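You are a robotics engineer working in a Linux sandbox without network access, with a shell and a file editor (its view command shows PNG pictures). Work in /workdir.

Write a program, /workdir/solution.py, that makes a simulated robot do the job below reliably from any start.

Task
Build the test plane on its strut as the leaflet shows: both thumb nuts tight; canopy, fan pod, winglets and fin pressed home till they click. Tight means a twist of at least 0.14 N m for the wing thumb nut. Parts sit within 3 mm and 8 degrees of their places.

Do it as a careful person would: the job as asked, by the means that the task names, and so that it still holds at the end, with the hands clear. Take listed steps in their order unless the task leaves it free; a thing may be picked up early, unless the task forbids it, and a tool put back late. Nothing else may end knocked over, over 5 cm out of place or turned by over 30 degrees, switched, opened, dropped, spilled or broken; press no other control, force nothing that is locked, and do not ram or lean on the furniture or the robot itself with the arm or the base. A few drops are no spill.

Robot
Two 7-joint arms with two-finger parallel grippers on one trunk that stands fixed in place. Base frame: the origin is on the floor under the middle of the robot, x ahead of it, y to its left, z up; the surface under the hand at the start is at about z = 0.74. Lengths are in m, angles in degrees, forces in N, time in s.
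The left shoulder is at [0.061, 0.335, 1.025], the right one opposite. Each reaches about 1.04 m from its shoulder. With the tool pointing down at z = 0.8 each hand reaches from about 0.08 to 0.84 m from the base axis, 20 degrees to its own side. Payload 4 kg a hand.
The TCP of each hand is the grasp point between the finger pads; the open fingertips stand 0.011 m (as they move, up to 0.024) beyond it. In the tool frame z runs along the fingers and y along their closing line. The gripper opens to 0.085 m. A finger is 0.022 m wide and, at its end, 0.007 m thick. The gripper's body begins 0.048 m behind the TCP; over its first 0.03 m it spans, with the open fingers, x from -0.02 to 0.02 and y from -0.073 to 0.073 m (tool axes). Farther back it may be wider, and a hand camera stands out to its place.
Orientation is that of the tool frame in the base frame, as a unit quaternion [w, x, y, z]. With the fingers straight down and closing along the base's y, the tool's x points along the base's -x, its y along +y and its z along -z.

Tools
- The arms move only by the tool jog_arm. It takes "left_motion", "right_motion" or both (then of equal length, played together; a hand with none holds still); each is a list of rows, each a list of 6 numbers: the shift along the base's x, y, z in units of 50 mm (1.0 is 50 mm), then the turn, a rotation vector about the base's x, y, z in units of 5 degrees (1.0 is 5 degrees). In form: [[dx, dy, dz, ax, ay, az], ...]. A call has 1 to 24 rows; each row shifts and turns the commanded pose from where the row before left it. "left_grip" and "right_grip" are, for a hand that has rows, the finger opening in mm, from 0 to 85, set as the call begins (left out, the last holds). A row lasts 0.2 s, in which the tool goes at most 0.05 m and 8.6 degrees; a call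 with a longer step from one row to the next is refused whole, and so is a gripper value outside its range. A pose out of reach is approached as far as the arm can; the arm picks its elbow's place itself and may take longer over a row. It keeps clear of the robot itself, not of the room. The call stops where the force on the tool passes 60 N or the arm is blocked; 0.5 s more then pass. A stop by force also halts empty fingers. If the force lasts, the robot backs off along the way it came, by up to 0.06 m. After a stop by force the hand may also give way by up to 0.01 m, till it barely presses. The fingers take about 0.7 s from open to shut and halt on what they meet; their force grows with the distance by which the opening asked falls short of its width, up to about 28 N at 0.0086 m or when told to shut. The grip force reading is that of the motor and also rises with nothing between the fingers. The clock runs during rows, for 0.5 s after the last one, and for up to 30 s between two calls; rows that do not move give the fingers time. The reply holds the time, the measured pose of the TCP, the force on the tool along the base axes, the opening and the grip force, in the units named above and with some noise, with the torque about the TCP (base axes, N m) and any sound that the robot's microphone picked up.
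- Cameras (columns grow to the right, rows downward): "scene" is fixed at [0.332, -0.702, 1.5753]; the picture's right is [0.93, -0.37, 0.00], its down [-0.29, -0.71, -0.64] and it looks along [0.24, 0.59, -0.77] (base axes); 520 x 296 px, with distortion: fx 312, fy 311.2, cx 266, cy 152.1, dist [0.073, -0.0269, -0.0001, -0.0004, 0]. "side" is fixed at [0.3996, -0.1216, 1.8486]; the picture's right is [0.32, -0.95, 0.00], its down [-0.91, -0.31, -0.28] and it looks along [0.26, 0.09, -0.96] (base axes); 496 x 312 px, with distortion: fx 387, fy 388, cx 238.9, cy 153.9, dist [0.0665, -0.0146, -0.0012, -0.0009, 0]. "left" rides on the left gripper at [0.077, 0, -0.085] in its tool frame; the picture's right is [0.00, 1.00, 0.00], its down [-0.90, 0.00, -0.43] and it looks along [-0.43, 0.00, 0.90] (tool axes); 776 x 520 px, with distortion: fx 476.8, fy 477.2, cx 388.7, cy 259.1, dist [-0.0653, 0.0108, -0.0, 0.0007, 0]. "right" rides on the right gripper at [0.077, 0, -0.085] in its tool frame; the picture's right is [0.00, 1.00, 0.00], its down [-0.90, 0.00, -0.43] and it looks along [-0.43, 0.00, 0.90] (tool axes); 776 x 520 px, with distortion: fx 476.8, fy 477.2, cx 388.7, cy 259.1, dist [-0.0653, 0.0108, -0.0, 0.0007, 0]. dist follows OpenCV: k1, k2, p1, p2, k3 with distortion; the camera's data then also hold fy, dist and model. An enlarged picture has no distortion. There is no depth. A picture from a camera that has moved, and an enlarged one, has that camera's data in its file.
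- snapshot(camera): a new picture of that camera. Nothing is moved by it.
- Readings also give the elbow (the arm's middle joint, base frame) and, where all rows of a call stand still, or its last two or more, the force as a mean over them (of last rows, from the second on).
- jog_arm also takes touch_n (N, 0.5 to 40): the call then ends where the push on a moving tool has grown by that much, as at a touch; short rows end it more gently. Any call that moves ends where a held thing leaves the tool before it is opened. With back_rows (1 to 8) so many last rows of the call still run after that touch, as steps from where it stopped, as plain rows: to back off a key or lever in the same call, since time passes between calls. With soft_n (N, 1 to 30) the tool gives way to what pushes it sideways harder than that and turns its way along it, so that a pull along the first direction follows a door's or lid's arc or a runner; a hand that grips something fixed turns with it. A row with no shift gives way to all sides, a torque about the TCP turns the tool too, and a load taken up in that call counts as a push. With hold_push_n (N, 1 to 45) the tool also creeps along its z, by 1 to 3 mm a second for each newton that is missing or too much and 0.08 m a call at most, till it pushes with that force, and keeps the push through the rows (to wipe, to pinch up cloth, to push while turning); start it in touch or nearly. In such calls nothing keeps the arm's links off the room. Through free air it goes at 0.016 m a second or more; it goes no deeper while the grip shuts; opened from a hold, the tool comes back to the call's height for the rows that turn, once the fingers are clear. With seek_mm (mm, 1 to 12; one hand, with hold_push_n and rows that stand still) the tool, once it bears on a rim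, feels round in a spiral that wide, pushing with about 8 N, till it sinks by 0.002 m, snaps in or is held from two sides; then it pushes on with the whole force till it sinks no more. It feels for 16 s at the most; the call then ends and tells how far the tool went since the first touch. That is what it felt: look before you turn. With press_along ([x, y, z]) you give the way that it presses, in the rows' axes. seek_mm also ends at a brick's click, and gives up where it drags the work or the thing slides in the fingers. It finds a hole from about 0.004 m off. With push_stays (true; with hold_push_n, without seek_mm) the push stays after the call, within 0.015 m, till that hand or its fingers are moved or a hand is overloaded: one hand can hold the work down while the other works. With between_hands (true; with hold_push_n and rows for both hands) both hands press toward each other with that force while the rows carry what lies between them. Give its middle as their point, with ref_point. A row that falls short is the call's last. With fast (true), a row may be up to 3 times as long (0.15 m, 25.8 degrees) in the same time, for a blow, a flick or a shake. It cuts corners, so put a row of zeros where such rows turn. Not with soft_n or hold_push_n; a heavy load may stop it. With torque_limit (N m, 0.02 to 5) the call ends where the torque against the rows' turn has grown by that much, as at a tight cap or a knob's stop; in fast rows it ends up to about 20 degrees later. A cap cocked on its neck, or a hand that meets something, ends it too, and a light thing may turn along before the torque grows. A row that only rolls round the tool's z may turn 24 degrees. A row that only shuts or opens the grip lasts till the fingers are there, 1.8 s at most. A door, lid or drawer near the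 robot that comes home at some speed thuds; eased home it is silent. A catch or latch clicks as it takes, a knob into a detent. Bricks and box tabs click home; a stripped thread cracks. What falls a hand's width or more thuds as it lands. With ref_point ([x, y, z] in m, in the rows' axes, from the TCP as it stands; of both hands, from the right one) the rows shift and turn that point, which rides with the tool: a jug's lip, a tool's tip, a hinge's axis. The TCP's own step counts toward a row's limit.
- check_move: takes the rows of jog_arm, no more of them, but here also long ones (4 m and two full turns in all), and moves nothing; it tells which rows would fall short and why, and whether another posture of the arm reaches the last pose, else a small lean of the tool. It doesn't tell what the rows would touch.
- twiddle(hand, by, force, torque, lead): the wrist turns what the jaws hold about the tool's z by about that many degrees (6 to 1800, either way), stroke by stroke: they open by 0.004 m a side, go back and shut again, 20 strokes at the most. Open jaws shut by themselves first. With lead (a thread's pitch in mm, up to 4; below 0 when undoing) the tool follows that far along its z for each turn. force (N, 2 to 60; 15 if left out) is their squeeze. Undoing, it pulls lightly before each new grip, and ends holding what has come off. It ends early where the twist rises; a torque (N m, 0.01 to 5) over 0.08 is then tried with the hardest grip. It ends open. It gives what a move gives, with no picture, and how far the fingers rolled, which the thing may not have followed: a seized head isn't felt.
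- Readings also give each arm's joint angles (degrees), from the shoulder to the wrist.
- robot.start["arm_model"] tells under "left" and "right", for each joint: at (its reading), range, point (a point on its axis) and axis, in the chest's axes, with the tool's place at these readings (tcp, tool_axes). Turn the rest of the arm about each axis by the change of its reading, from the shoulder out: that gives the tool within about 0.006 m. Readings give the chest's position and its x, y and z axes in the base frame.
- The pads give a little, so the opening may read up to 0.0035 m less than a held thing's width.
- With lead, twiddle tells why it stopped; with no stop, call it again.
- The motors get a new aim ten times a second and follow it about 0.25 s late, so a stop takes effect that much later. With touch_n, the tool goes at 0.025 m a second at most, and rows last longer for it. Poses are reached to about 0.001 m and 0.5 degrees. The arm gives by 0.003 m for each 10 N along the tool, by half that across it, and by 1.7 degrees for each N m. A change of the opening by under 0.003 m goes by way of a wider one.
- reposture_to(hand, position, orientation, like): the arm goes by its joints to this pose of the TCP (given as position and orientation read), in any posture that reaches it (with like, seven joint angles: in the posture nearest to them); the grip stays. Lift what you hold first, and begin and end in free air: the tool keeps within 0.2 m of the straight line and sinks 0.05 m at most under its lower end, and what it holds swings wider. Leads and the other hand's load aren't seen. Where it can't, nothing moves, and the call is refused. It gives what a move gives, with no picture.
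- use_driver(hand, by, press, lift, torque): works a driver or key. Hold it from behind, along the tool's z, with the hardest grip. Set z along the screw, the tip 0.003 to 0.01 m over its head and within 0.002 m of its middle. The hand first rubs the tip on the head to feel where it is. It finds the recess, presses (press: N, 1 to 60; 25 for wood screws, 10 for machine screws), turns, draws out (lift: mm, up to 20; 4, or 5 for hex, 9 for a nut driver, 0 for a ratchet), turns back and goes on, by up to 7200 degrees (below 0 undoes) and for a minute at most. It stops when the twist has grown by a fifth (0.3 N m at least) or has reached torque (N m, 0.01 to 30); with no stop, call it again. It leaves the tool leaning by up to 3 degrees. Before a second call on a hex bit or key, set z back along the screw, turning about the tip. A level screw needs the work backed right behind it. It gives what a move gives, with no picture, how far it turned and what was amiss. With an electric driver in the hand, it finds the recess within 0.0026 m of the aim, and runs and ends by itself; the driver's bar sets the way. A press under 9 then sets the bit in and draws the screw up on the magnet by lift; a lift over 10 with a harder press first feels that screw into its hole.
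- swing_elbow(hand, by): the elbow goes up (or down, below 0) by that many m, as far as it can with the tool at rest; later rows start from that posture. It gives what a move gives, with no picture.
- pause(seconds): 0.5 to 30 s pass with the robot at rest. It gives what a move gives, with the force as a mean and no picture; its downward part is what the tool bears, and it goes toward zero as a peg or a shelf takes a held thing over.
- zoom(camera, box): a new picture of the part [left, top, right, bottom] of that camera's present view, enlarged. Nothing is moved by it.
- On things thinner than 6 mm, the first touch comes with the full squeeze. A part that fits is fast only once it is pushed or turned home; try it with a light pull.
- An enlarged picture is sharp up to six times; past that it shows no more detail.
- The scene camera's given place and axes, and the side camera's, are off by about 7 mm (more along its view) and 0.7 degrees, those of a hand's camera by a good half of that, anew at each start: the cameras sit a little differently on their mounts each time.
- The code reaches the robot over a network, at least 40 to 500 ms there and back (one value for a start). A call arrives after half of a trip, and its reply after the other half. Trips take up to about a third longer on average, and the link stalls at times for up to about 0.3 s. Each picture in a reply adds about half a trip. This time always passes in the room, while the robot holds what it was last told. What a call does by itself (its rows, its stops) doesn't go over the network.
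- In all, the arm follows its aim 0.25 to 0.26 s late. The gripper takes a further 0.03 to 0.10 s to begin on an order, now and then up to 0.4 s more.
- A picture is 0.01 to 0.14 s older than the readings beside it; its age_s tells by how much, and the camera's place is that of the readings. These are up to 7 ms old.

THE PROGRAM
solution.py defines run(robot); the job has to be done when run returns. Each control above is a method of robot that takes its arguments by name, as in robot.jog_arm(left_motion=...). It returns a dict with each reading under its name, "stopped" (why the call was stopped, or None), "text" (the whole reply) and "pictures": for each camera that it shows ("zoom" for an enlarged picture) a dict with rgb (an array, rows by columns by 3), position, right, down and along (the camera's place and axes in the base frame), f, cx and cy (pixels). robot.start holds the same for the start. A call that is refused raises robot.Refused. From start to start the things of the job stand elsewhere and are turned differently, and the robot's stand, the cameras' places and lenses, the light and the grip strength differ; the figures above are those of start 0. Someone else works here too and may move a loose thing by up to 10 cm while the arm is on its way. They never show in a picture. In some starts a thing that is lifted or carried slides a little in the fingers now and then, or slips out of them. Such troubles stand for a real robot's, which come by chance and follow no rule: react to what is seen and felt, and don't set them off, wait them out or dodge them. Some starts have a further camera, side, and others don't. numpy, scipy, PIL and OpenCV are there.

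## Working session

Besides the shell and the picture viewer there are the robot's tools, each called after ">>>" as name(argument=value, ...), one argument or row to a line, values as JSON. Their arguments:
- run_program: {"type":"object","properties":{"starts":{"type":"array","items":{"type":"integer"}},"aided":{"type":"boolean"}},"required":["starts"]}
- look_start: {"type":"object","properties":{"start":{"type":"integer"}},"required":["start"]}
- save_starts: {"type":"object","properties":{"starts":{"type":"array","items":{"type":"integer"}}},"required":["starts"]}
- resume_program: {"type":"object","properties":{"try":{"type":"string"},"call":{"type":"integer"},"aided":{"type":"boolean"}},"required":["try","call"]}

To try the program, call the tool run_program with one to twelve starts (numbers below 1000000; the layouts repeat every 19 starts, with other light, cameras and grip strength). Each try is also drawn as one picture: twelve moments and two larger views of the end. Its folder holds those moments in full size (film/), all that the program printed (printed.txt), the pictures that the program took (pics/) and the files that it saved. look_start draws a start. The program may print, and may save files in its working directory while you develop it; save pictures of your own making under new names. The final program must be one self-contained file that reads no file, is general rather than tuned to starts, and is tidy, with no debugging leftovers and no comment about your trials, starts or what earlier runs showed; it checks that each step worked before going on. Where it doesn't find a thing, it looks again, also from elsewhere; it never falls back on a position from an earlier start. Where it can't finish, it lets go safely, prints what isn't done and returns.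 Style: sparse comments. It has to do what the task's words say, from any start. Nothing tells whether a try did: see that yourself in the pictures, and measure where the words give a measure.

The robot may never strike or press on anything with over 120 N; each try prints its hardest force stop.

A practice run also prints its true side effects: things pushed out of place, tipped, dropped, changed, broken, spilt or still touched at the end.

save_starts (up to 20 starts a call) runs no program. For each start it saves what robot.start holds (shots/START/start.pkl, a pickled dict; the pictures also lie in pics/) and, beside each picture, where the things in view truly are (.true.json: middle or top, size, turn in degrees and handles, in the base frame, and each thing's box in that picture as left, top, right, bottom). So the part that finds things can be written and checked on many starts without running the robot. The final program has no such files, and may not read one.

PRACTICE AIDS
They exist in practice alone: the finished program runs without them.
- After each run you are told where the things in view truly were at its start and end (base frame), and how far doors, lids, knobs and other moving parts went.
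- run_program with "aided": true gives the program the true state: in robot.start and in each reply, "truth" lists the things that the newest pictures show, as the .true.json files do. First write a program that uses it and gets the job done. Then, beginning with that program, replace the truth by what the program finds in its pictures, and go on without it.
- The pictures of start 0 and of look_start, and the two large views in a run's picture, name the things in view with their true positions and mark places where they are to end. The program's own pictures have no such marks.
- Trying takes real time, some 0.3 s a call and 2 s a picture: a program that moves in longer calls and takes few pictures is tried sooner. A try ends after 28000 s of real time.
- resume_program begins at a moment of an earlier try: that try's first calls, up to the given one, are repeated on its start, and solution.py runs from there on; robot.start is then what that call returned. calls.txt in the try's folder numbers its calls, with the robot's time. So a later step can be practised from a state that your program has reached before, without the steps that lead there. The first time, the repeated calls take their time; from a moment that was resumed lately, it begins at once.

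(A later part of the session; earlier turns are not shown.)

```bash
cd /workdir; for s in 59 65 62 64 66 67; do echo == $s $(grep -c snap runs/036_start$s/log.txt) $(grep -c pop runs/036_start$s/log.txt); grep -n '!!\|relay\|PRESS\|FOUND\|DRAG\|TOP' runs/036_start$s/log.txt | cut -c1-190; tail -12 runs/036_start$s/log.txt | grep alike | tr '\n' ' '; done
```

```text
== 59 5 0
79:!! TROUBLE the fingers missed the nose weight
80:!! step the fingers missed the nose weight
96:== FOUND nose weight [792.3  67.9 751.1] up [-0. -0.  1.] tilt 0 score 0.85 alike 0.81 5.0s true ([0.793, 0.068, 0.751], -6.0, 0)
138:!! TROUBLE a part slipped out of the fingers
139:!! step a part slipped out of the fingers
162:== FOUND battery [600.6  66.  755. ] up [-0. -0.  1.] tilt 0 score 0.74 alike 0.97 5.4s true ([0.601, 0.066, 0.755], -8.0, 0)
166:== TOP True [-0. -0.  1.] ([0.601, 0.066, 0.755], -8.0, 0)
304:== MOVE canopy left relay w38 sqFalse tilt 14/14 cost 1.8 from [700.  554.8 739.6] [92.9  0.   0. ] to [400. 220. 740.] [0. 0. 0.]
315:!! TROUBLE a part slipped out of the fingers
316:!! step a part slipped out of the fingers
338:!! NOT SITS canopy False ([0.678, 0.55, 0.752], -68.0, 0)
339:!! NOT DONE canopy
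356:== FOUND canopy [678.4 549.9 751.4] up [0. 0. 1.] tilt 0 score 0.73 alike 0.87 5.8s true ([0.678, 0.55, 0.752], -68.0, 0)
367:== DRAG canopy left [677.7 549.7 739.7] [111.8  -0.   -0. ] to [660.4 648.2 739.7] [111.8  -0.   -0. ] tool [678.6 546.9 789.7] [  0.   0. 180.]
390:== FOUND canopy [668.9 611.7 751.5] up [ 0. -0.  1.] tilt 0 score 0.81 alike 0.89 6.8s true ([0.669, 0.612, 0.752], -68.0, 0)
432:== MOVE tailplane left relay w36 sqFalse tilt 24/24 cost 2.5 from [666.5 772.1 751.7] [116.4 -33.4   0. ] to [398.8 200.  751.1] [180.  -33.4   0. ]
445:!! TROUBLE the fingers missed the tailplane
446:!! step the fingers missed the tailplane
468:== MOVE tailplane left relay w40 sqTrue tilt 5/5 cost 1.2 from [679.1 760.6 740.7] [-66.9  -0.   -0. ] to [400. 200. 740.] [0. 0. 0.]
491:== MOVE thumb nut left relay w20 sqTrue tilt 15/15 cost 0.8 from [661.8 313.7 739.9] [-0. -0.  0.] to [500. 240. 740.] [30.  0.  0.]
836:   hold fan pod !! SLID [-0.1 -0.2 -2.8] [-0.  -1.4 -0. ] true ([-0.3, 1.2, -1.9], 11, 1)
854:   hold fan pod !! SLID [-4.  -0.7 -0. ] [ 0.  -4.8 -0. ] true ([0.0, 2.5, -2.4], 13, 0)
873:!! TROUBLE the fan pod does not go into its place
874:!! step the fan pod does not go into its place
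883:!! TROUBLE the fan pod has moved
884:!! step the fan pod has moved
907:== FOUND fan pod [510.4  -6.1 751.7] up [0.01 0.9  0.45] tilt 64 score 0.88 alike 0.95 8.1s true ([0.511, -0.007, 0.751], -32.0, 65)
   alike 0.84 4515    alike 0.56 375    alike 0.73 790    alike 0.89 1592    alike 0.72 268    alike 0.49 1228 == 65 0 0
76:!! TROUBLE a part slipped out of the fingers
77:!! step a part slipped out of the fingers
94:!! NOT IDENTIFIED nose weight [ 941.7 -183.2  748. ] up [0. 0. 1.] tilt 0 score 0.07 alike 0.39 4.5s true ([0.939, -0.183, 0.747], 49.0, 90)
110:!! NOT IDENTIFIED nose weight [ 942.  -183.1  747. ] up [0. 0. 1.] tilt 0 score 0.13 alike 0.38 3.9s true ([0.939, -0.183, 0.747], 49.0, 90)
217:!! step the nose weight is not to be found
== 62 5 0
64:== MOVE nose weight right relay w22 sqTrue tilt 10/10 cost 1.1 from [ 706.5 -116.6  740.2] [133.5  -0.   -0. ] to [440. 100. 740.] [120.   0.   0.]
118:== MOVE battery right relay w44 sqTrue tilt 10/10 cost 0.8 from [747.8 -25.1 740.3] [107.3   0.   -0. ] to [440.  40. 740.] [-150.    0.    0.]
174:== MOVE receiver right relay w14 sqTrue tilt 5/5 cost 0.8 from [ 645.  -126.   740.3] [150.7   0.   -0. ] to [460.  20. 740.] [-150.    0.    0.]
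238:!! TROUBLE the servo has moved
239:!! step the servo has moved
273:== FOUND servo [ 555.9 -324.6  755. ] up [-0.  0.  1.] tilt 0 score 0.85 alike 0.92 6.3s true ([0.556, -0.325, 0.755], 93.0, 0)
427:!! TROUBLE the wing has moved
428:!! step the wing has moved
   alike 0.87 4527    alike 0.58 453    alike 0.65 769    alike 0.93 1618    alike 0.79 286    alike 0.51 1010 == 64 5 0
159:== MOVE servo right relay w12 sqTrue tilt 40/40 cost 1.9 from [ 704.8 -304.4  740.1] [-96.3  -0.   -0. ] to [520.   0. 740.] [-90.   0.   0.]
213:== MOVE servo right relay w17 sqFalse tilt 0/0 cost 1.9 from [ 712.5 -212.4  740. ] [179.  -0.   0.] to [ 460. -180.  740.] [-0. -0.  0.]
309:== MOVE tailplane left relay w40 sqTrue tilt 5/5 cost 0.2 from [648.8 257.4 755. ] [86.9 -0.3  0. ] to [540.  20. 740.] [30.  0.  0.]
376:== MOVE thumb nut right relay w20 sqTrue tilt 0/0 cost 0.0 from [560.2 -90.4 740. ] [-0.  0.  0.] to [520.   0. 740.] [0. 0. 0.]
   alike 0.85 4401    alike 0.51 449    alike 0.64 732    alike 0.93 1605    alike 0.8 229    alike 0.39 1052 == 66 5 0
64:== MOVE nose weight right relay w22 sqTrue tilt 0/0 cost 0.2 from [ 661.6 -320.   740. ] [10.2 -0.  -0. ] to [400. 140. 740.] [0. 0. 0.]
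   alike 0.88 4583    alike 0.57 352    alike 0.7 816    alike 0.93 1578    alike 0.72 290    alike 0.51 1221 == 67 1 0
275:!! TROUBLE the fingers missed the tailplane
276:!! step the fingers missed the tailplane
293:== FOUND tailplane [555.  472.2 743. ] up [-0.  0.  1.] tilt 0 score 0.96 alike 0.96 5.7s true ([0.556, 0.473, 0.742], -75.0, 0)
320:!! TROUBLE a part slipped out of the fingers
321:!! step a part slipped out of the fingers
339:== FOUND tailplane [716.3 -87.7 742.7] up [ 0. -0.  1.] tilt 0 score 0.87 alike 0.96 7.2s true ([0.717, -0.087, 0.742], 173.0, 180)
363:!! TROUBLE a part slipped out of the fingers
364:!! step a part slipped out of the fingers
   alike 0.93 4376 
```

```bash
cd /workdir && sed -n 62,112p runs/036_start65/log.txt | cut -c1-220; sed -n 258,368p runs/036_start67/log.txt | grep -v 'grip=85\|repo\|wide' | cut -c1-220
```

```text
  recognise thumb nut 15 () {} [ 505.5 -122.1  740. ] [0. 0. 0.] 0.3s
-- state 40
== MOVE nose weight right mount w22 sqTrue tilt 20/20 cost 1.2 from [ 862.8 -191.5  740.1] [40.7  0.   0. ] to [625.1 167.5 815.4] [90.1  0.  -0. ]
#41 t103 jog_ l motion=15 -> [ 300.   332.  1053.6] tilt0 F [-0.5, 0.4, 0.9] w85.4 J [10. -2.]
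#42 t107 jog_ r motion=13 grip=36.0 -> [ 812.6 -211.4  970.9] tilt20 F [0.2, 0.3, 0.1] w36.7 J [-8. 36.]
#43 t108 jog_ r motion=6 -> [ 838.7 -210.9  845. ] tilt20 F [0.9, 0.1, -0.7] w36.7 J [-8. 38.]
#44 picture v044 zoom
   fit check nose weight score 0.92 n56 moved [-1.   1.3  0. ] [-0.  -0.  -2.4]
   alike 0.9 407
#45 t112 jog_ r touch_n=4 motion=9 -> [ 854.4 -195.7  783. ] tilt20 F [0.9, 0.4, 1.0] w36.7 J [-7. 35.]
#46 t113 jog_ r touch_n=4 motion=2 -> [ 856.1 -195.7  779.3] tilt20 F [0.9, 0.0, 0.3] w36.7 J [-7. 35.]
#47 t114 jog_ r motion=1 -> [ 856.7 -194.2  778. ] tilt20 F [-0.9, 0.2, 0.4] w36.7 J [-7. 35.]
#48 t116 jog_ r motion=3 grip=0.0 -> [ 856.6 -194.3  777.8] tilt20 F [-0.1, -0.7, -0.6] w21.8 J [-7. 35.]
#49 t118 jog_ r motion=18 -> [ 815.5 -194.7  964.9] tilt21 F [0.9, 2.5, 1.3] w0.1 J [-8. 32.] stopped in row 10 (right hand): the held thing left the tool; 
!! TROUBLE a part slipped out of the fingers
!! step a part slipped out of the fingers
-- state 49
#50 t120 jog_ r motion=6 grip=85.0 -> [ 801.5 -201.4  968.4] tilt20 F [0.2, -0.4, -0.1] w85.5 J [  5. -10.]
#51 t121 repo r  -> [ 801.  -198.   969.6] tilt20 F [0.3, -0.1, -0.5] w85.5 J [  0. -12.]
#52 t122 jog_ r motion=3 -> [ 800.2 -197.7  934.4] tilt20 F [0.1, 0.0, 0.1] w85.5 J [  0. -12.]
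#53 picture v053 wide
  sightings nose weight 6 0 [[942.0, -183.0, 748.0]] true ([0.939, -0.183, 0.747], 49.0, 90)
  guesses [ 942. -183.  748.] [[0.89, 0.88], [0.89, 0.89]] 0.8s
#54 t127 jog_ r motion=14 grip=85.0 -> [ 875.7 -172.3  971.3] tilt29 F [-0.8, -0.7, -0.9] w85.5 J [-5. 72.]
#55 t129 jog_ r motion=6 -> [ 888.3 -170.5  847.6] tilt29 F [0.5, 0.1, -0.6] w85.5 J [-4. 70.]
#56 picture v056 zoom
#57 t135 jog_ r motion=24 grip=85.0 -> [ 818.  -209.5  969.5] tilt21 F [0.5, 0.2, 0.3] w85.5 J [ -4. -63.]
#58 t137 jog_ r motion=4 grip=85.0 -> [ 888.2 -215.8  968.9] tilt31 F [0.0, 0.2, 0.2] w85.5 J [  2. -91.]
#59 t139 jog_ r motion=6 -> [ 889.  -214.4  842.6] tilt31 F [0.2, -0.4, 0.1] w85.5 J [  1. -88.]
#60 picture v060 zoom
  sightings nose weight 0 2 [] true ([0.939, -0.183, 0.747], 49.0, 90)
  guesses [ 942. -183.  748.] [[0.46, 0.46], [0.44, 0.44]] 1.1s
!! NOT IDENTIFIED nose weight [ 941.7 -183.2  748. ] up [0. 0. 1.] tilt 0 score 0.07 alike 0.39 4.5s true ([0.939, -0.183, 0.747], 49.0, 90)
#61 t150 jog_ r motion=24 grip=85.0 -> [ 757.  -170.   970.9] tilt8 F [-0.4, 0.1, 0.8] w85.5 J [-2. 46.]
#62 t151 jog_ r motion=4 grip=85.0 -> [ 767.7 -152.1  970.3] tilt15 F [0.0, 0.4, 0.8] w85.5 J [-8. 73.]
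#63 t152 jog_ r motion=3 -> [ 767.6 -151.8  922.2] tilt15 F [0.1, 0.4, -0.6] w85.5 J [-8. 72.]
#64 picture v064 wide
  sightings nose weight 4 6 [[942.0, -183.0, 747.0]] true ([0.939, -0.183, 0.747], 49.0, 90)
  guesses [ 942. -183.  747.] [[0.9, 0.89], [0.9, 0.89]] 0.9s
#65 t155 jog_ r motion=5 grip=85.0 -> [ 876.9 -174.6  971.4] tilt29 F [-0.8, 0.1, -0.1] w85.5 J [-4. 73.]
#66 t157 jog_ r motion=6 -> [ 888.3 -170.9  838.6] tilt30 F [0.0, -0.3, -1.6] w85.5 J [-3. 70.]
#67 picture v067 zoom
#68 t163 jog_ r motion=24 grip=85.0 -> [ 818.2 -211.7  970.4] tilt21 F [0.0, -1.0, 0.2] w85.5 J [ -4. -63.]
#69 t165 jog_ r motion=4 grip=85.0 -> [ 889.4 -216.   969.3] tilt31 F [0.0, -0.2, -0.6] w85.5 J [  2. -91.]
#70 t166 jog_ r motion=6 -> [ 892.2 -215.2  833.7] tilt31 F [0.0, 0.1, 0.1] w85.5 J [  1. -87.]
#71 picture v071 zoom
  sightings nose weight 0 2 [] true ([0.939, -0.183, 0.747], 49.0, 90)
  guesses [ 942. -183.  747.] [[0.45, 0.44], [0.45, 0.44]] 0.9s
!! NOT IDENTIFIED nose weight [ 942.  -183.1  747. ] up [0. 0. 1.] tilt 0 score 0.13 alike 0.38 3.9s true ([0.939, -0.183, 0.747], 49.0, 90)
#72 t173 jog_ r motion=7 grip=85.0 -> [ 779.4 -253.8  971.8] tilt10 F [0.9, 0.1, 0.0] w85.5 J [  5. -95.]
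#73 t174 jog_ r motion=3 -> [ 783.4 -254.1  922.3] tilt10 F [-0.3, -0.6, -0.8] w85.5 J [  5. -94.]
   fit either_end tailplane score 0.52 n678 moved [0.  0.  0.7] [ 0.  -0.   0.1]
== MOVE tailplane left mount w40 sqTrue tilt 10/10 cost 0.5 from [510.4 407.7 740.8] [113.2   0.    0. ] to [ 624.5 -141.3  819.8] [90.  0.  0.]
#153 t337 jog_ l motion=15 grip=54.0 -> [497.6 401.2 969.4] tilt10 F [0.1, 0.4, 0.4] w54.5 J [ 19. -10.]
#155 t340 jog_ l motion=6 -> [499.1 402.1 834.9] tilt10 F [-1.3, -0.1, 0.5] w54.5 J [  1. -19.]
#156 picture v156 zoom
   fit check tailplane score 0.92 n928 moved [ 0.  -0.   0.1] [0.1 0.2 0. ]
   fit check tailplane score 0.91 n928 moved [0.  0.  0.8] [ 0.  0. -0.]
   alike 0.95 4504
#157 t345 jog_ l touch_n=4 motion=9 -> [507.1 406.2 767.3] tilt10 F [-0.5, 1.0, 0.2] w54.5 J [  2. -19.]
#158 t346 jog_ l touch_n=4 motion=2 -> [509.3 407.  764.5] tilt10 F [0.1, 0.3, 2.5] w54.5 J [  2. -19.]
#159 t347 jog_ l motion=1 -> [509.3 406.9 764.4] tilt10 F [0.2, 0.8, 3.9] w54.5 J [  2. -19.]
#160 t348 jog_ l motion=1 -> [509.3 406.9 764.4] tilt10 F [-0.1, 0.0, 3.8] w54.5 J [  2. -19.]
#161 t349 jog_ l motion=1 -> [508.4 406.3 764.3] tilt10 F [0.6, 0.6, 4.8] w54.5 J [  2. -19.]
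#162 t351 jog_ l motion=3 grip=0.0 -> [508.2 406.  765.3] tilt10 F [0.1, 0.6, 7.5] w0.1 J [  2. -19.]
#163 t352 jog_ l motion=1 grip=54.0 -> [508.  406.  764.9] tilt10 F [0.6, 0.5, -1.7] w53.3 J [  2. -19.]
#164 t354 jog_ l motion=6 -> [497.7 401.4 835.1] tilt10 F [0.6, 0.6, -0.2] w53.3 J [  2. -18.]
!! TROUBLE the fingers missed the tailplane
!! step the fingers missed the tailplane
-- state 164
#166 t358 jog_ l motion=3 -> [513.  407.3 933.3] tilt15 F [0.3, 0.8, 0.4] w85.2 J [-5. 13.]
  sightings tailplane 2 0 [[557.0, 471.0, 748.0]] true ([0.556, 0.473, 0.742], -75.0, 0)
  guesses [557. 471. 748.] [[0.91, 0.89], [0.89, 0.89]] 0.7s
#169 t365 jog_ l motion=4 -> [558.6 505.2 888.2] tilt5 F [-0.6, -0.3, 0.0] w85.2 J [ 16. -57.]
#170 picture v170 zoom
#174 t376 jog_ l motion=4 -> [558.5 435.2 888. ] tilt5 F [0.1, -0.5, -0.3] w85.2 J [-1. 95.]
#175 picture v175 zoom
  sightings tailplane 2 2 [[555.0, 471.0, 741.0]] true ([0.556, 0.473, 0.742], -75.0, 0)
  guesses [555. 471. 741.] [[0.9, 0.85], [0.88, 0.84]] 0.8s
== FOUND tailplane [555.  472.2 743. ] up [-0.  0.  1.] tilt 0 score 0.96 alike 0.96 5.7s true ([0.556, 0.473, 0.742], -75.0, 0)
#179 t394 jog_ l motion=5 -> [544.9 507.2 871.4] tilt5 F [-0.7, 0.0, 0.6] w85.2 J [  2. -78.]
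#180 picture v180 zoom
#184 t406 jog_ l motion=5 -> [564.8 435.9 872.3] tilt5 F [0.2, 0.0, 0.0] w85.2 J [-1. 80.]
#185 picture v185 zoom
   fit either_end tailplane score 0.98 n678 moved [-0.2 -0.2  0. ] [0.1 0.1 0.1]
   fit either_end tailplane score 0.98 n678 moved [0.  0.  0.7] [ 0.  0. -0.]
   fit either_end tailplane score 0.54 n678 moved [ 0.  -0.   0.1] [-0.  -0.2 -0. ]
   fit either_end tailplane score 0.53 n678 moved [0.  0.  0.6] [ 0. -0.  0.]
== MOVE tailplane left mount w40 sqTrue tilt 10/10 cost 1.5 from [555.2 472.  740.7] [105.3   0.    0. ] to [ 624.5 -141.3  819.8] [90.  0.  0.]
#186 t415 jog_ l motion=15 grip=54.0 -> [541.2 468.6 970.4] tilt10 F [1.2, -0.4, -0.4] w54.3 J [19. 10.]
#188 t418 jog_ l motion=6 -> [542.1 468.6 834.4] tilt10 F [0.1, 0.5, 0.4] w54.3 J [1. 2.]
#189 picture v189 zoom
   fit check tailplane score 0.97 n928 moved [0.  0.  0.1] [ 0.1  0.  -0. ]
   fit check tailplane score 0.96 n928 moved [-0.  -0.   0.7] [ 0.  0. -0.]
   alike 0.95 4515
#190 t422 jog_ l touch_n=4 motion=9 -> [552.6 470.4 767.3] tilt10 F [-0.1, 0.0, 0.1] w54.3 J [1. 2.]
#191 t424 jog_ l touch_n=4 motion=2 -> [553.8 470.2 763.2] tilt10 F [-0.7, -0.4, -0.4] w54.3 J [1. 2.]
#192 t425 jog_ l motion=3 grip=0.0 -> [554.  470.6 764.1] tilt10 F [-0.2, -0.6, 3.2] w39.9 J [1. 2.]
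#193 t430 jog_ l motion=22 -> [595.    8.1 969. ] tilt10 F [-1.4, -3.4, -0.8] w0.1 J [ -2. -40.] heard: thud, thud stopped in row 21 (left hand): the held thing left the tool; 
!! TROUBLE a part slipped out of the fingers
!! step a part slipped out of the fingers
-- state 193
#196 t434 jog_ l motion=3 -> [597.5   9.7 935.1] tilt15 F [-0.7, -0.6, -0.6] w85.3 J [ -1. -40.]
  sightings tailplane 2 0 [[714.0, -85.0, 748.0]] true ([0.717, -0.087, 0.742], 173.0, 180)
  guesses [714. -85. 748.] [[0.9, 0.89], [0.91, 0.9]] 0.7s
#198 t439 jog_ l motion=13 -> [ 299.6  328.9 1054.4] tilt0 F [-0.2, 0.6, 0.6] w85.3 J [ 7. -1.]
#200 t443 jog_ r motion=4 -> [694.5 -53.7 881.5] tilt9 F [-0.7, 0.6, 0.5] w85.0 J [-15.  56.]
#201 picture v201 zoom
#204 t452 jog_ r motion=4 -> [ 713.2 -121.   879.8] tilt5 F [-0.1, 0.0, 0.4] w85.0 J [  -2. -105.]
#205 picture v205 zoom
  sightings tailplane 2 2 [[715.0, -78.0, 748.0]] true ([0.717, -0.087, 0.742], 173.0, 180)
  guesses [715. -78. 748.] [[0.85, 0.85], [0.86, 0.85]] 1.2s
== FOUND tailplane [716.3 -87.7 742.7] up [ 0. -0.  1.] tilt 0 score 0.87 alike 0.96 7.2s true ([0.717, -0.087, 0.742], 173.0, 180)
#207 t466 jog_ r motion=5 -> [731.5 -98.6 875.5] tilt6 F [-0.7, -0.1, -0.2] w85.0 J [-12. -28.]
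#208 picture v208 zoom
#209 t470 jog_ r motion=15 -> [ 297.5 -327.3 1053.8] tilt1 F [1.0, -0.4, -0.5] w85.0 J [-8.  2.]
#211 t476 jog_ l motion=5 -> [714.7 -52.6 871.2] tilt17 F [-0.2, 0.8, 0.5] w85.3 J [  3. -42.]
#212 picture v212 zoom
   fit either_end tailplane score 0.88 n670 moved [-0.3  0.1  0.7] [-0.3 -0.4  0.2]
   fit either_end tailplane score 0.81 n670 moved [-0.4 -0.1  0.1] [-0.   0.  -0.1]
   fit either_end tailplane score 0.50 n690 moved [-0.4 -0.   1.1] [0.1 0.3 0. ]
   fit either_end tailplane score 0.47 n690 moved [0.4 0.1 0.1] [ 0.  -0.  -0.1]
== MOVE tailplane right mount w40 sqTrue tilt 0/0 cost 0.0 from [715.6 -87.6 740.1] [-7.  0. -0.] to [ 624.5 -141.3  819.8] [90.  0.  0.]
#213 t486 jog_ l motion=16 -> [ 299.4  329.3 1054.6] tilt0 F [0.5, -0.2, 0.4] w85.3 J [ 8. -2.]
#214 t489 jog_ r motion=13 grip=54.0 -> [686.7 -95.9 971.9] tilt0 F [0.0, 0.8, 0.5] w54.6 J [   2. -117.]
#215 t491 jog_ r motion=6 -> [715.5 -89.1 833.1] tilt0 F [-0.7, 1.0, -0.3] w54.6 J [   2. -116.]
#216 picture v216 zoom
   fit check tailplane score 0.87 n937 moved [0.7 0.1 1.5] [-0.3 -0.8 -0. ]
   fit check tailplane score 0.73 n936 moved [-0.5  0.   0.4] [-0.  0.  0.]
   alike 0.93 4376
#217 t496 jog_ r touch_n=4 motion=9 -> [715.  -87.1 767. ] tilt0 F [0.2, 0.4, -0.3] w54.6 J [   3. -116.]
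#218 t498 jog_ r touch_n=4 motion=2 -> [715.3 -87.2 762.6] tilt0 F [-0.8, -0.5, 1.1] w54.6 J [   3. -116.]
#219 t499 jog_ r motion=3 grip=0.0 -> [715.5 -87.3 762.6] tilt0 F [0.8, 0.3, 0.5] w40.2 J [   3. -116.]
#220 t503 jog_ r motion=21 -> [ 666.  -111.9  969. ] tilt0 F [0.5, 1.3, 0.6] w0.0 J [ -3. -86.] heard: thud stopped in row 14 (right hand): the held thing left the tool; 
!! TROUBLE a part slipped out of the fingers
!! step a part slipped out of the fingers
```

```bash
cd /workdir && wc -l src/*.py && ls runs | tail -12 && cat mk.sh && cat dbg.py
```

```text
   247 src/a_geometry.py
   135 src/b_shapes.py
   254 src/c_vision.py
   247 src/d_hand.py
   384 src/e_scene.py
   420 src/f_plan.py
   543 src/g_build.py
  2230 total
035_start57
035_start58
035_start59
035_start61
035_start63
035_start65
036_start59
036_start62
036_start64
036_start65
036_start66
036_start67
#!/bin/bash
# mk.sh [RESUME expr] [STOP_AT expr] [extra files]
cd /workdir; r=${1:-None}; s=${2:-None}; shift; shift; (cat src/*.py dbg.py; echo "RESUME=$r; STOP_AT=$s"; cat /dev/null "$@") > solution.py; python3 -c "import solution"; python3 -m pyflakes solution.py 2>/dev/null | head; date


# ======== development only
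import pickle, os, time, glob, sys, traceback
from PIL import Image
def desc(T): return f"{np.round(T[:3,3]*1000,1)} {np.round(Rotation.from_matrix(T[:3,:3]).as_euler('ZYX',degrees=True),1)}"
np.set_printoptions(suppress=True,linewidth=200)
FAILS=collections.Counter(); MOST_FAILS=3; LOG=None; TRUTH=[None]; NC=[0]; NP=[0]; TT=[0]
def log(*a): print(*a,file=LOG,flush=True)
class Wrap:
    def __init__(s,r): s.r=r; s.start=r.start; s.Refused=r.Refused
    def __getattr__(s,n):
        f=getattr(s.r,n)
        def g(**k):
            try: r=f(**k)
            except s.Refused as e: log('!! REFUSED',n,k if n!='jog_arm' else '',e); raise
            NC[0]+=1
            if n in('snapshot','zoom'): TRUTH[0]=r.get('truth'); return r
            side=k.get('hand') or ('left' if 'left_motion' in k else 'right'); TT[0]=r['t']
            ex=[l for l in r['text'].split('\n') if not l.startswith(('left_','right_','chest','t:','left j','right j'))]
            ex=[l.replace('the commanded pose is now the measured one','').replace("the commanded pose now lies on the row's line, as far along as the tool got",'').replace('the force on the tool changed by as much as was asked','TOUCH') for l in ex]
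            o={a:(len(b) if 'motion' in a else np.round(b,2).tolist() if a!='hand' else '') for a,b in k.items() if a not in('like','orientation','position','hand')}
            w,x,y,z=r[side+'_orientation']; R=Rotation.from_quat([x,y,z,w]).as_matrix()
            log(f"#{NC[0]} t{r['t']:.0f} {n[:4]} {side[0]}",' '.join(f"{a.split('_')[-1] if a.startswith(side) else a}={b}" for a,b in o.items()),'->',np.round(np.array(r[side+'_position'])*1000,1),f"tilt{angle(R[:,2],-EZ):.0f}",'F',r[side+'_ft_force'],f"w{r[side+'_grip_width']*1000:.1f}",'J',np.round(r[side+'_joint angles'])[[2,6]],*ex)
            return r
        return g
_picture=Hand.picture
def picture(self,target=None,radius=0.0):
    v=_picture(self,target,radius); NP[0]+=1; v.name=f'v{NC[0]:03d}'
    Image.fromarray(v.rgb).save(v.name+'.jpg',quality=93)
    pickle.dump(dict(position=v.stated[:3,3],right=v.stated[:3,0],down=v.stated[:3,1],along=v.stated[:3,2],f=v.f[0],fy=v.f[1],cx=v.c[0],cy=v.c[1],dist=v.dist,mount=v.mount.copy(),tool=self.at,opening=self.opening,side=self.side,truth=TRUTH[0]),open(v.name+'.pk','wb'))
    log(f'#{NC[0]} picture',v.name,'zoom' if target is not None else 'wide'); return v
Hand.picture=picture
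_fit=fit_edges; FITS=[]
def kind_of(shape): return next((k for k,s in SHAPES.items() if s is shape),'fuselage' if shape is FUSELAGE else 'rack' if shape is RACK else 'joined')
def fit_edges(views,shape,T,*a,**k):
    f=_fit(views,shape,T,*a,**k); who=[sys._getframe(i).f_code.co_name for i in (1,2,3)]
    if who[0]=='<genexpr>' and who[1]=='in_hand' or who[0] in('rated','attempt'): return f
    if 'recognise' not in who and 'find_rack' not in who and len(views):
        d=inv(T)@f.T
        log('   fit',who[who[0]=='refit'],kind_of(shape),f'score {f.score:.2f} n{f.count}','moved',np.round(d[:3,3]*1000,1),np.round(rotvec(d[:3,:3]),1))
        FITS.append((views[0].name,kind_of(shape),T,f.T,who[who[0]=='refit'])); pickle.dump(FITS,open('fits.pk','wb'))
    return f
_like=likeness
def likeness(*a,**k):
    r=_like(*a,**k)
    if sys._getframe(1).f_code.co_name in('check','in_place','find_racked','inspect'): log('   alike',round(r[0],2),round(r[1]/MM**2))
    return r
_rec=Scene.recognise
def recognise(self,part,views,*a,**k):
    t=time.process_time(); r=_rec(self,part,views,*a,**k); log('  recognise',part.kind,len(views),a,k,part.T is not None and desc(part.T),f'{time.process_time()-t:.1f}s'); return r
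Scene.recognise=recognise
_sg=Scene.sightings
def sightings(self,part,rays,earlier):
    r=_sg(self,part,rays,earlier); log('  sightings',part.kind,len(rays),len(earlier),[np.round(p*1000).tolist() for p in r[:4]],'true',truth_of(part.kind,part.last_seen if part.last_seen is not None else EZ)); return r
Scene.sightings=sightings
_gu=Scene.guesses
def guesses(self,part,point,views):
    t=time.process_time(); r=_gu(self,part,point,views); log('  guesses',np.round(point*1000),[[round(float(s),2) for s,_ in x[:2]] for x in r],f'{time.process_time()-t:.1f}s'); return r
Scene.guesses=guesses
_id=Scene.identify
def identify(self,part,point,views):
    t=time.process_time(); _id(self,part,point,views); t=time.process_time()-t; ok=part.T is not None; gs=[pose(point-part.shape.middle)]; T=part.T if ok else gs[0]
    pickle.dump(dict(kind=part.kind,index=self.parts.index(part),point=point,guesses=gs,views=[v.name for v in views],T=part.T,things=[(kind_of(s),P) for s,P in self.things([part])]),open(f'ident{NC[0]:03d}.pk','wb'))
    f=_fit(views,part.shape,T,np.full(6,1e-6),[0.7],self.things([part])); c=apply(T,part.shape.middle)
    log('== FOUND' if ok else '!! NOT IDENTIFIED',part.kind,np.round(c*1000,1),'up',np.round(T[2,:3],2),f'tilt {angle(T[:3,2],EZ):.0f} score {f.score:.2f} alike {_like(self.sights(part,views,c[2]),part.shape,T,False)[0]:.2f} {t:.1f}s','true',truth_of(part.kind,c))
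Scene.identify=identify
_ft=Builder.find_top
def find_top(self,part):
    _ft(self,part); log('== TOP',part.studied,np.round(part.T[2,:3],2),truth_of(part.kind,part.centre))
Builder.find_top=find_top
_fin=Builder.finish
def finish(self,part,place,*a,**k):
    r=_fin(self,part,place,*a,**k); log('== DONE' if r else '!! NOT DONE',part.kind); return r
Builder.finish=finish
_pr=Builder.press
def press(self,*a): log('== PRESS'); return _pr(self,*a)
Builder.press=press
_shift=Builder.shift
def shift(self,part,place,move):
    t=lambda w:f"{angle(w.poses[0][:3,2],-EZ):.0f}"
    log('== MOVE',part.kind,move.hand.side,'relay' if move.offset is None else 'mount',f'w{move.grasp.width:.0f} sq{move.grasp.square} tilt {t(move.pick[0])}/{t(move.put[0])} cost {move.cost:.1f} from',desc(part.T),'to',desc(move.goal))
    try: return _shift(self,part,place,move)
    except Trouble as e: log('!! TROUBLE',e); raise
Builder.shift=shift
_ver=Builder.sits
def sits(self,part,place,*a,**k):
    r=_ver(self,part,place,*a,**k)
    log('== SITS' if r else '!! NOT SITS',part.kind,part.T is not None and desc(inv(self.scene.seat(place))@part.T),truth_of(part.kind,self.scene.seat(place)[:3,3])); return r
Builder.sits=sits
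TRUE_NAMES={'battery':'flight battery','servo':'tail servo','wing':'main wing','fin':'tail fin','thumb nut':'wing thumb nut'}
def truth_of(kind,near):
    ts=[t for t in TRUTH[0] or [] if t['name']==TRUE_NAMES.get(kind,kind)]
    if not ts: return None
    t=min(ts,key=lambda t:norm(np.array(t['centre'])-near)); return t['centre'],t['yaw'],t['tilt']
_inh=Builder.in_hand
def in_hand(self,hand,part,view,*a):
    hold=part.hold; h=_inh(self,hand,part,view,*a); d=h@inv(hold); c=apply(hold,part.shape.middle); slid=abs((apply(d,c)-c)[2])>0.6*MM or (norm(rotvec(d[:3,:3]))>3.5)
    t=truth_of(part.kind,apply(hand.at,c)); e=t and (np.round((apply(inv(hand.at),np.array(t[0])-hand.offset)-c)*1000,1).tolist(),t[2],round(angle((hand.at@hold)[:3,2],EZ)))
    log('   hold',part.kind,'!! SLID' if slid else '',np.round((apply(d,c)-c)*1000,1),np.round(rotvec(d[:3,:3]),1),'true',e)
    FITS.append((view.name,part.kind,hand.at@hold,hand.at@h,'in_hand'))
    return h
Builder.in_hand=in_hand
def save(b):
    sc=b.scene; ix=lambda p:sc.parts.index(p)
    pickle.dump(dict(plane=sc.plane,rack=sc.rack,floor=(sc.floor.bare,sc.floor.top.astype(np.float16)),parts=[{k:v for k,v in p.__dict__.items() if k not in('shape','views')} for p in sc.parts],filled={sc.places.index(pl):ix(p) for pl,p in sc.filled.items()},tight=[sc.places.index(p) for p in b.tight],hands=[(h.mount,h.offset,h.aim) for h in b.hands],traces=[(kind_of(s),T) for s,T in sc.traces]),open(f'state{NC[0]:03d}.pk','wb'))
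    log('-- state',NC[0])
_step=Builder.step
def step(self,place):
    if STOP_AT and place.kind==STOP_AT: raise SystemExit
    save(self)
    try: return _step(self,place)
    except Trouble as e:
        log('!! step',e); FAILS[place]+=1+2*('not to be found' in str(e))
        if FAILS[place]>=MOST_FAILS: give_up(self,place)
        raise
Builder.step=step
def give_up(b,place): raise SystemExit
_tighten=Builder.tighten
def tighten(self,place):
    save(self); log('== TIGHTEN')
    try: return _tighten(self,place)
    except Trouble as e:
        log('!! tighten',e); FAILS[place]+=1
        if FAILS[place]>=MOST_FAILS: raise SystemExit
        raise
Builder.tighten=tighten
def restore(b,path):
    d=pickle.load(open(path,'rb')); sc=b.scene=Scene(d['plane'],leaflet()); sc.rack=d['rack']
    sc.floor=Floor([],[]); sc.floor.bare=d['floor'][0]; sc.floor.top=np.where(d['floor'][1]<0.745,TABLE_Z,d['floor'][1].astype(float))
    for p,x in zip(sc.parts,d['parts']): p.__dict__.update(x)
    sc.filled={sc.places[i]:sc.parts[j] for i,j in d['filled'].items()}; b.tight={sc.places[i] for i in d['tight']}
    sc.traces=[(SHAPES[k],T) for k,T in d['traces']]
    for h,(m,o,a) in zip(b.hands,d['hands']): h.mount[:]=m; h.offset=o; h.take(h.reply); h.aim=h.at
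    b.ear.clicks=sc.catches(); b.planner=Planner(sc,b.hands); b.map_floor=lambda:None
import builtins
def print(*a,**k):
    if a and a[0]=='Trying again:': return
    builtins.print(*a,**k)
_run=run; _init=Hand.__init__
def run(robot):
    global LOG
    LOG=open('log.txt','w'); robot=Wrap(robot)
    if RESUME:
        folder,call=RESUME; NC[0]=call
        st=pickle.load(open(f"/workdir/shots/{int(folder.split('start')[1])%19}/start.pkl",'rb'))
        Hand.__init__=lambda s,r,side,start,ear:_init(s,r,side,st,ear)
        Builder.survey=lambda b:restore(b,f'/workdir/runs/{folder}/state{call:03d}.pk')
    try: _run(robot)
    except SystemExit: print('stopped on purpose')
    except Exception: log(traceback.format_exc()); print(traceback.format_exc()[-600:])
    print('sim time',TT[0],'calls',NC[0],'pictures',NP[0],'cpu',round(time.process_time()))
_drag=Builder.drag
def drag(self,part,move):
    log('== DRAG',part.kind,move.hand.side,desc(part.T),'to',desc(move.goal),'tool',desc(move.pick[0].poses[0])); return _drag(self,part,move)
Builder.drag=drag
```

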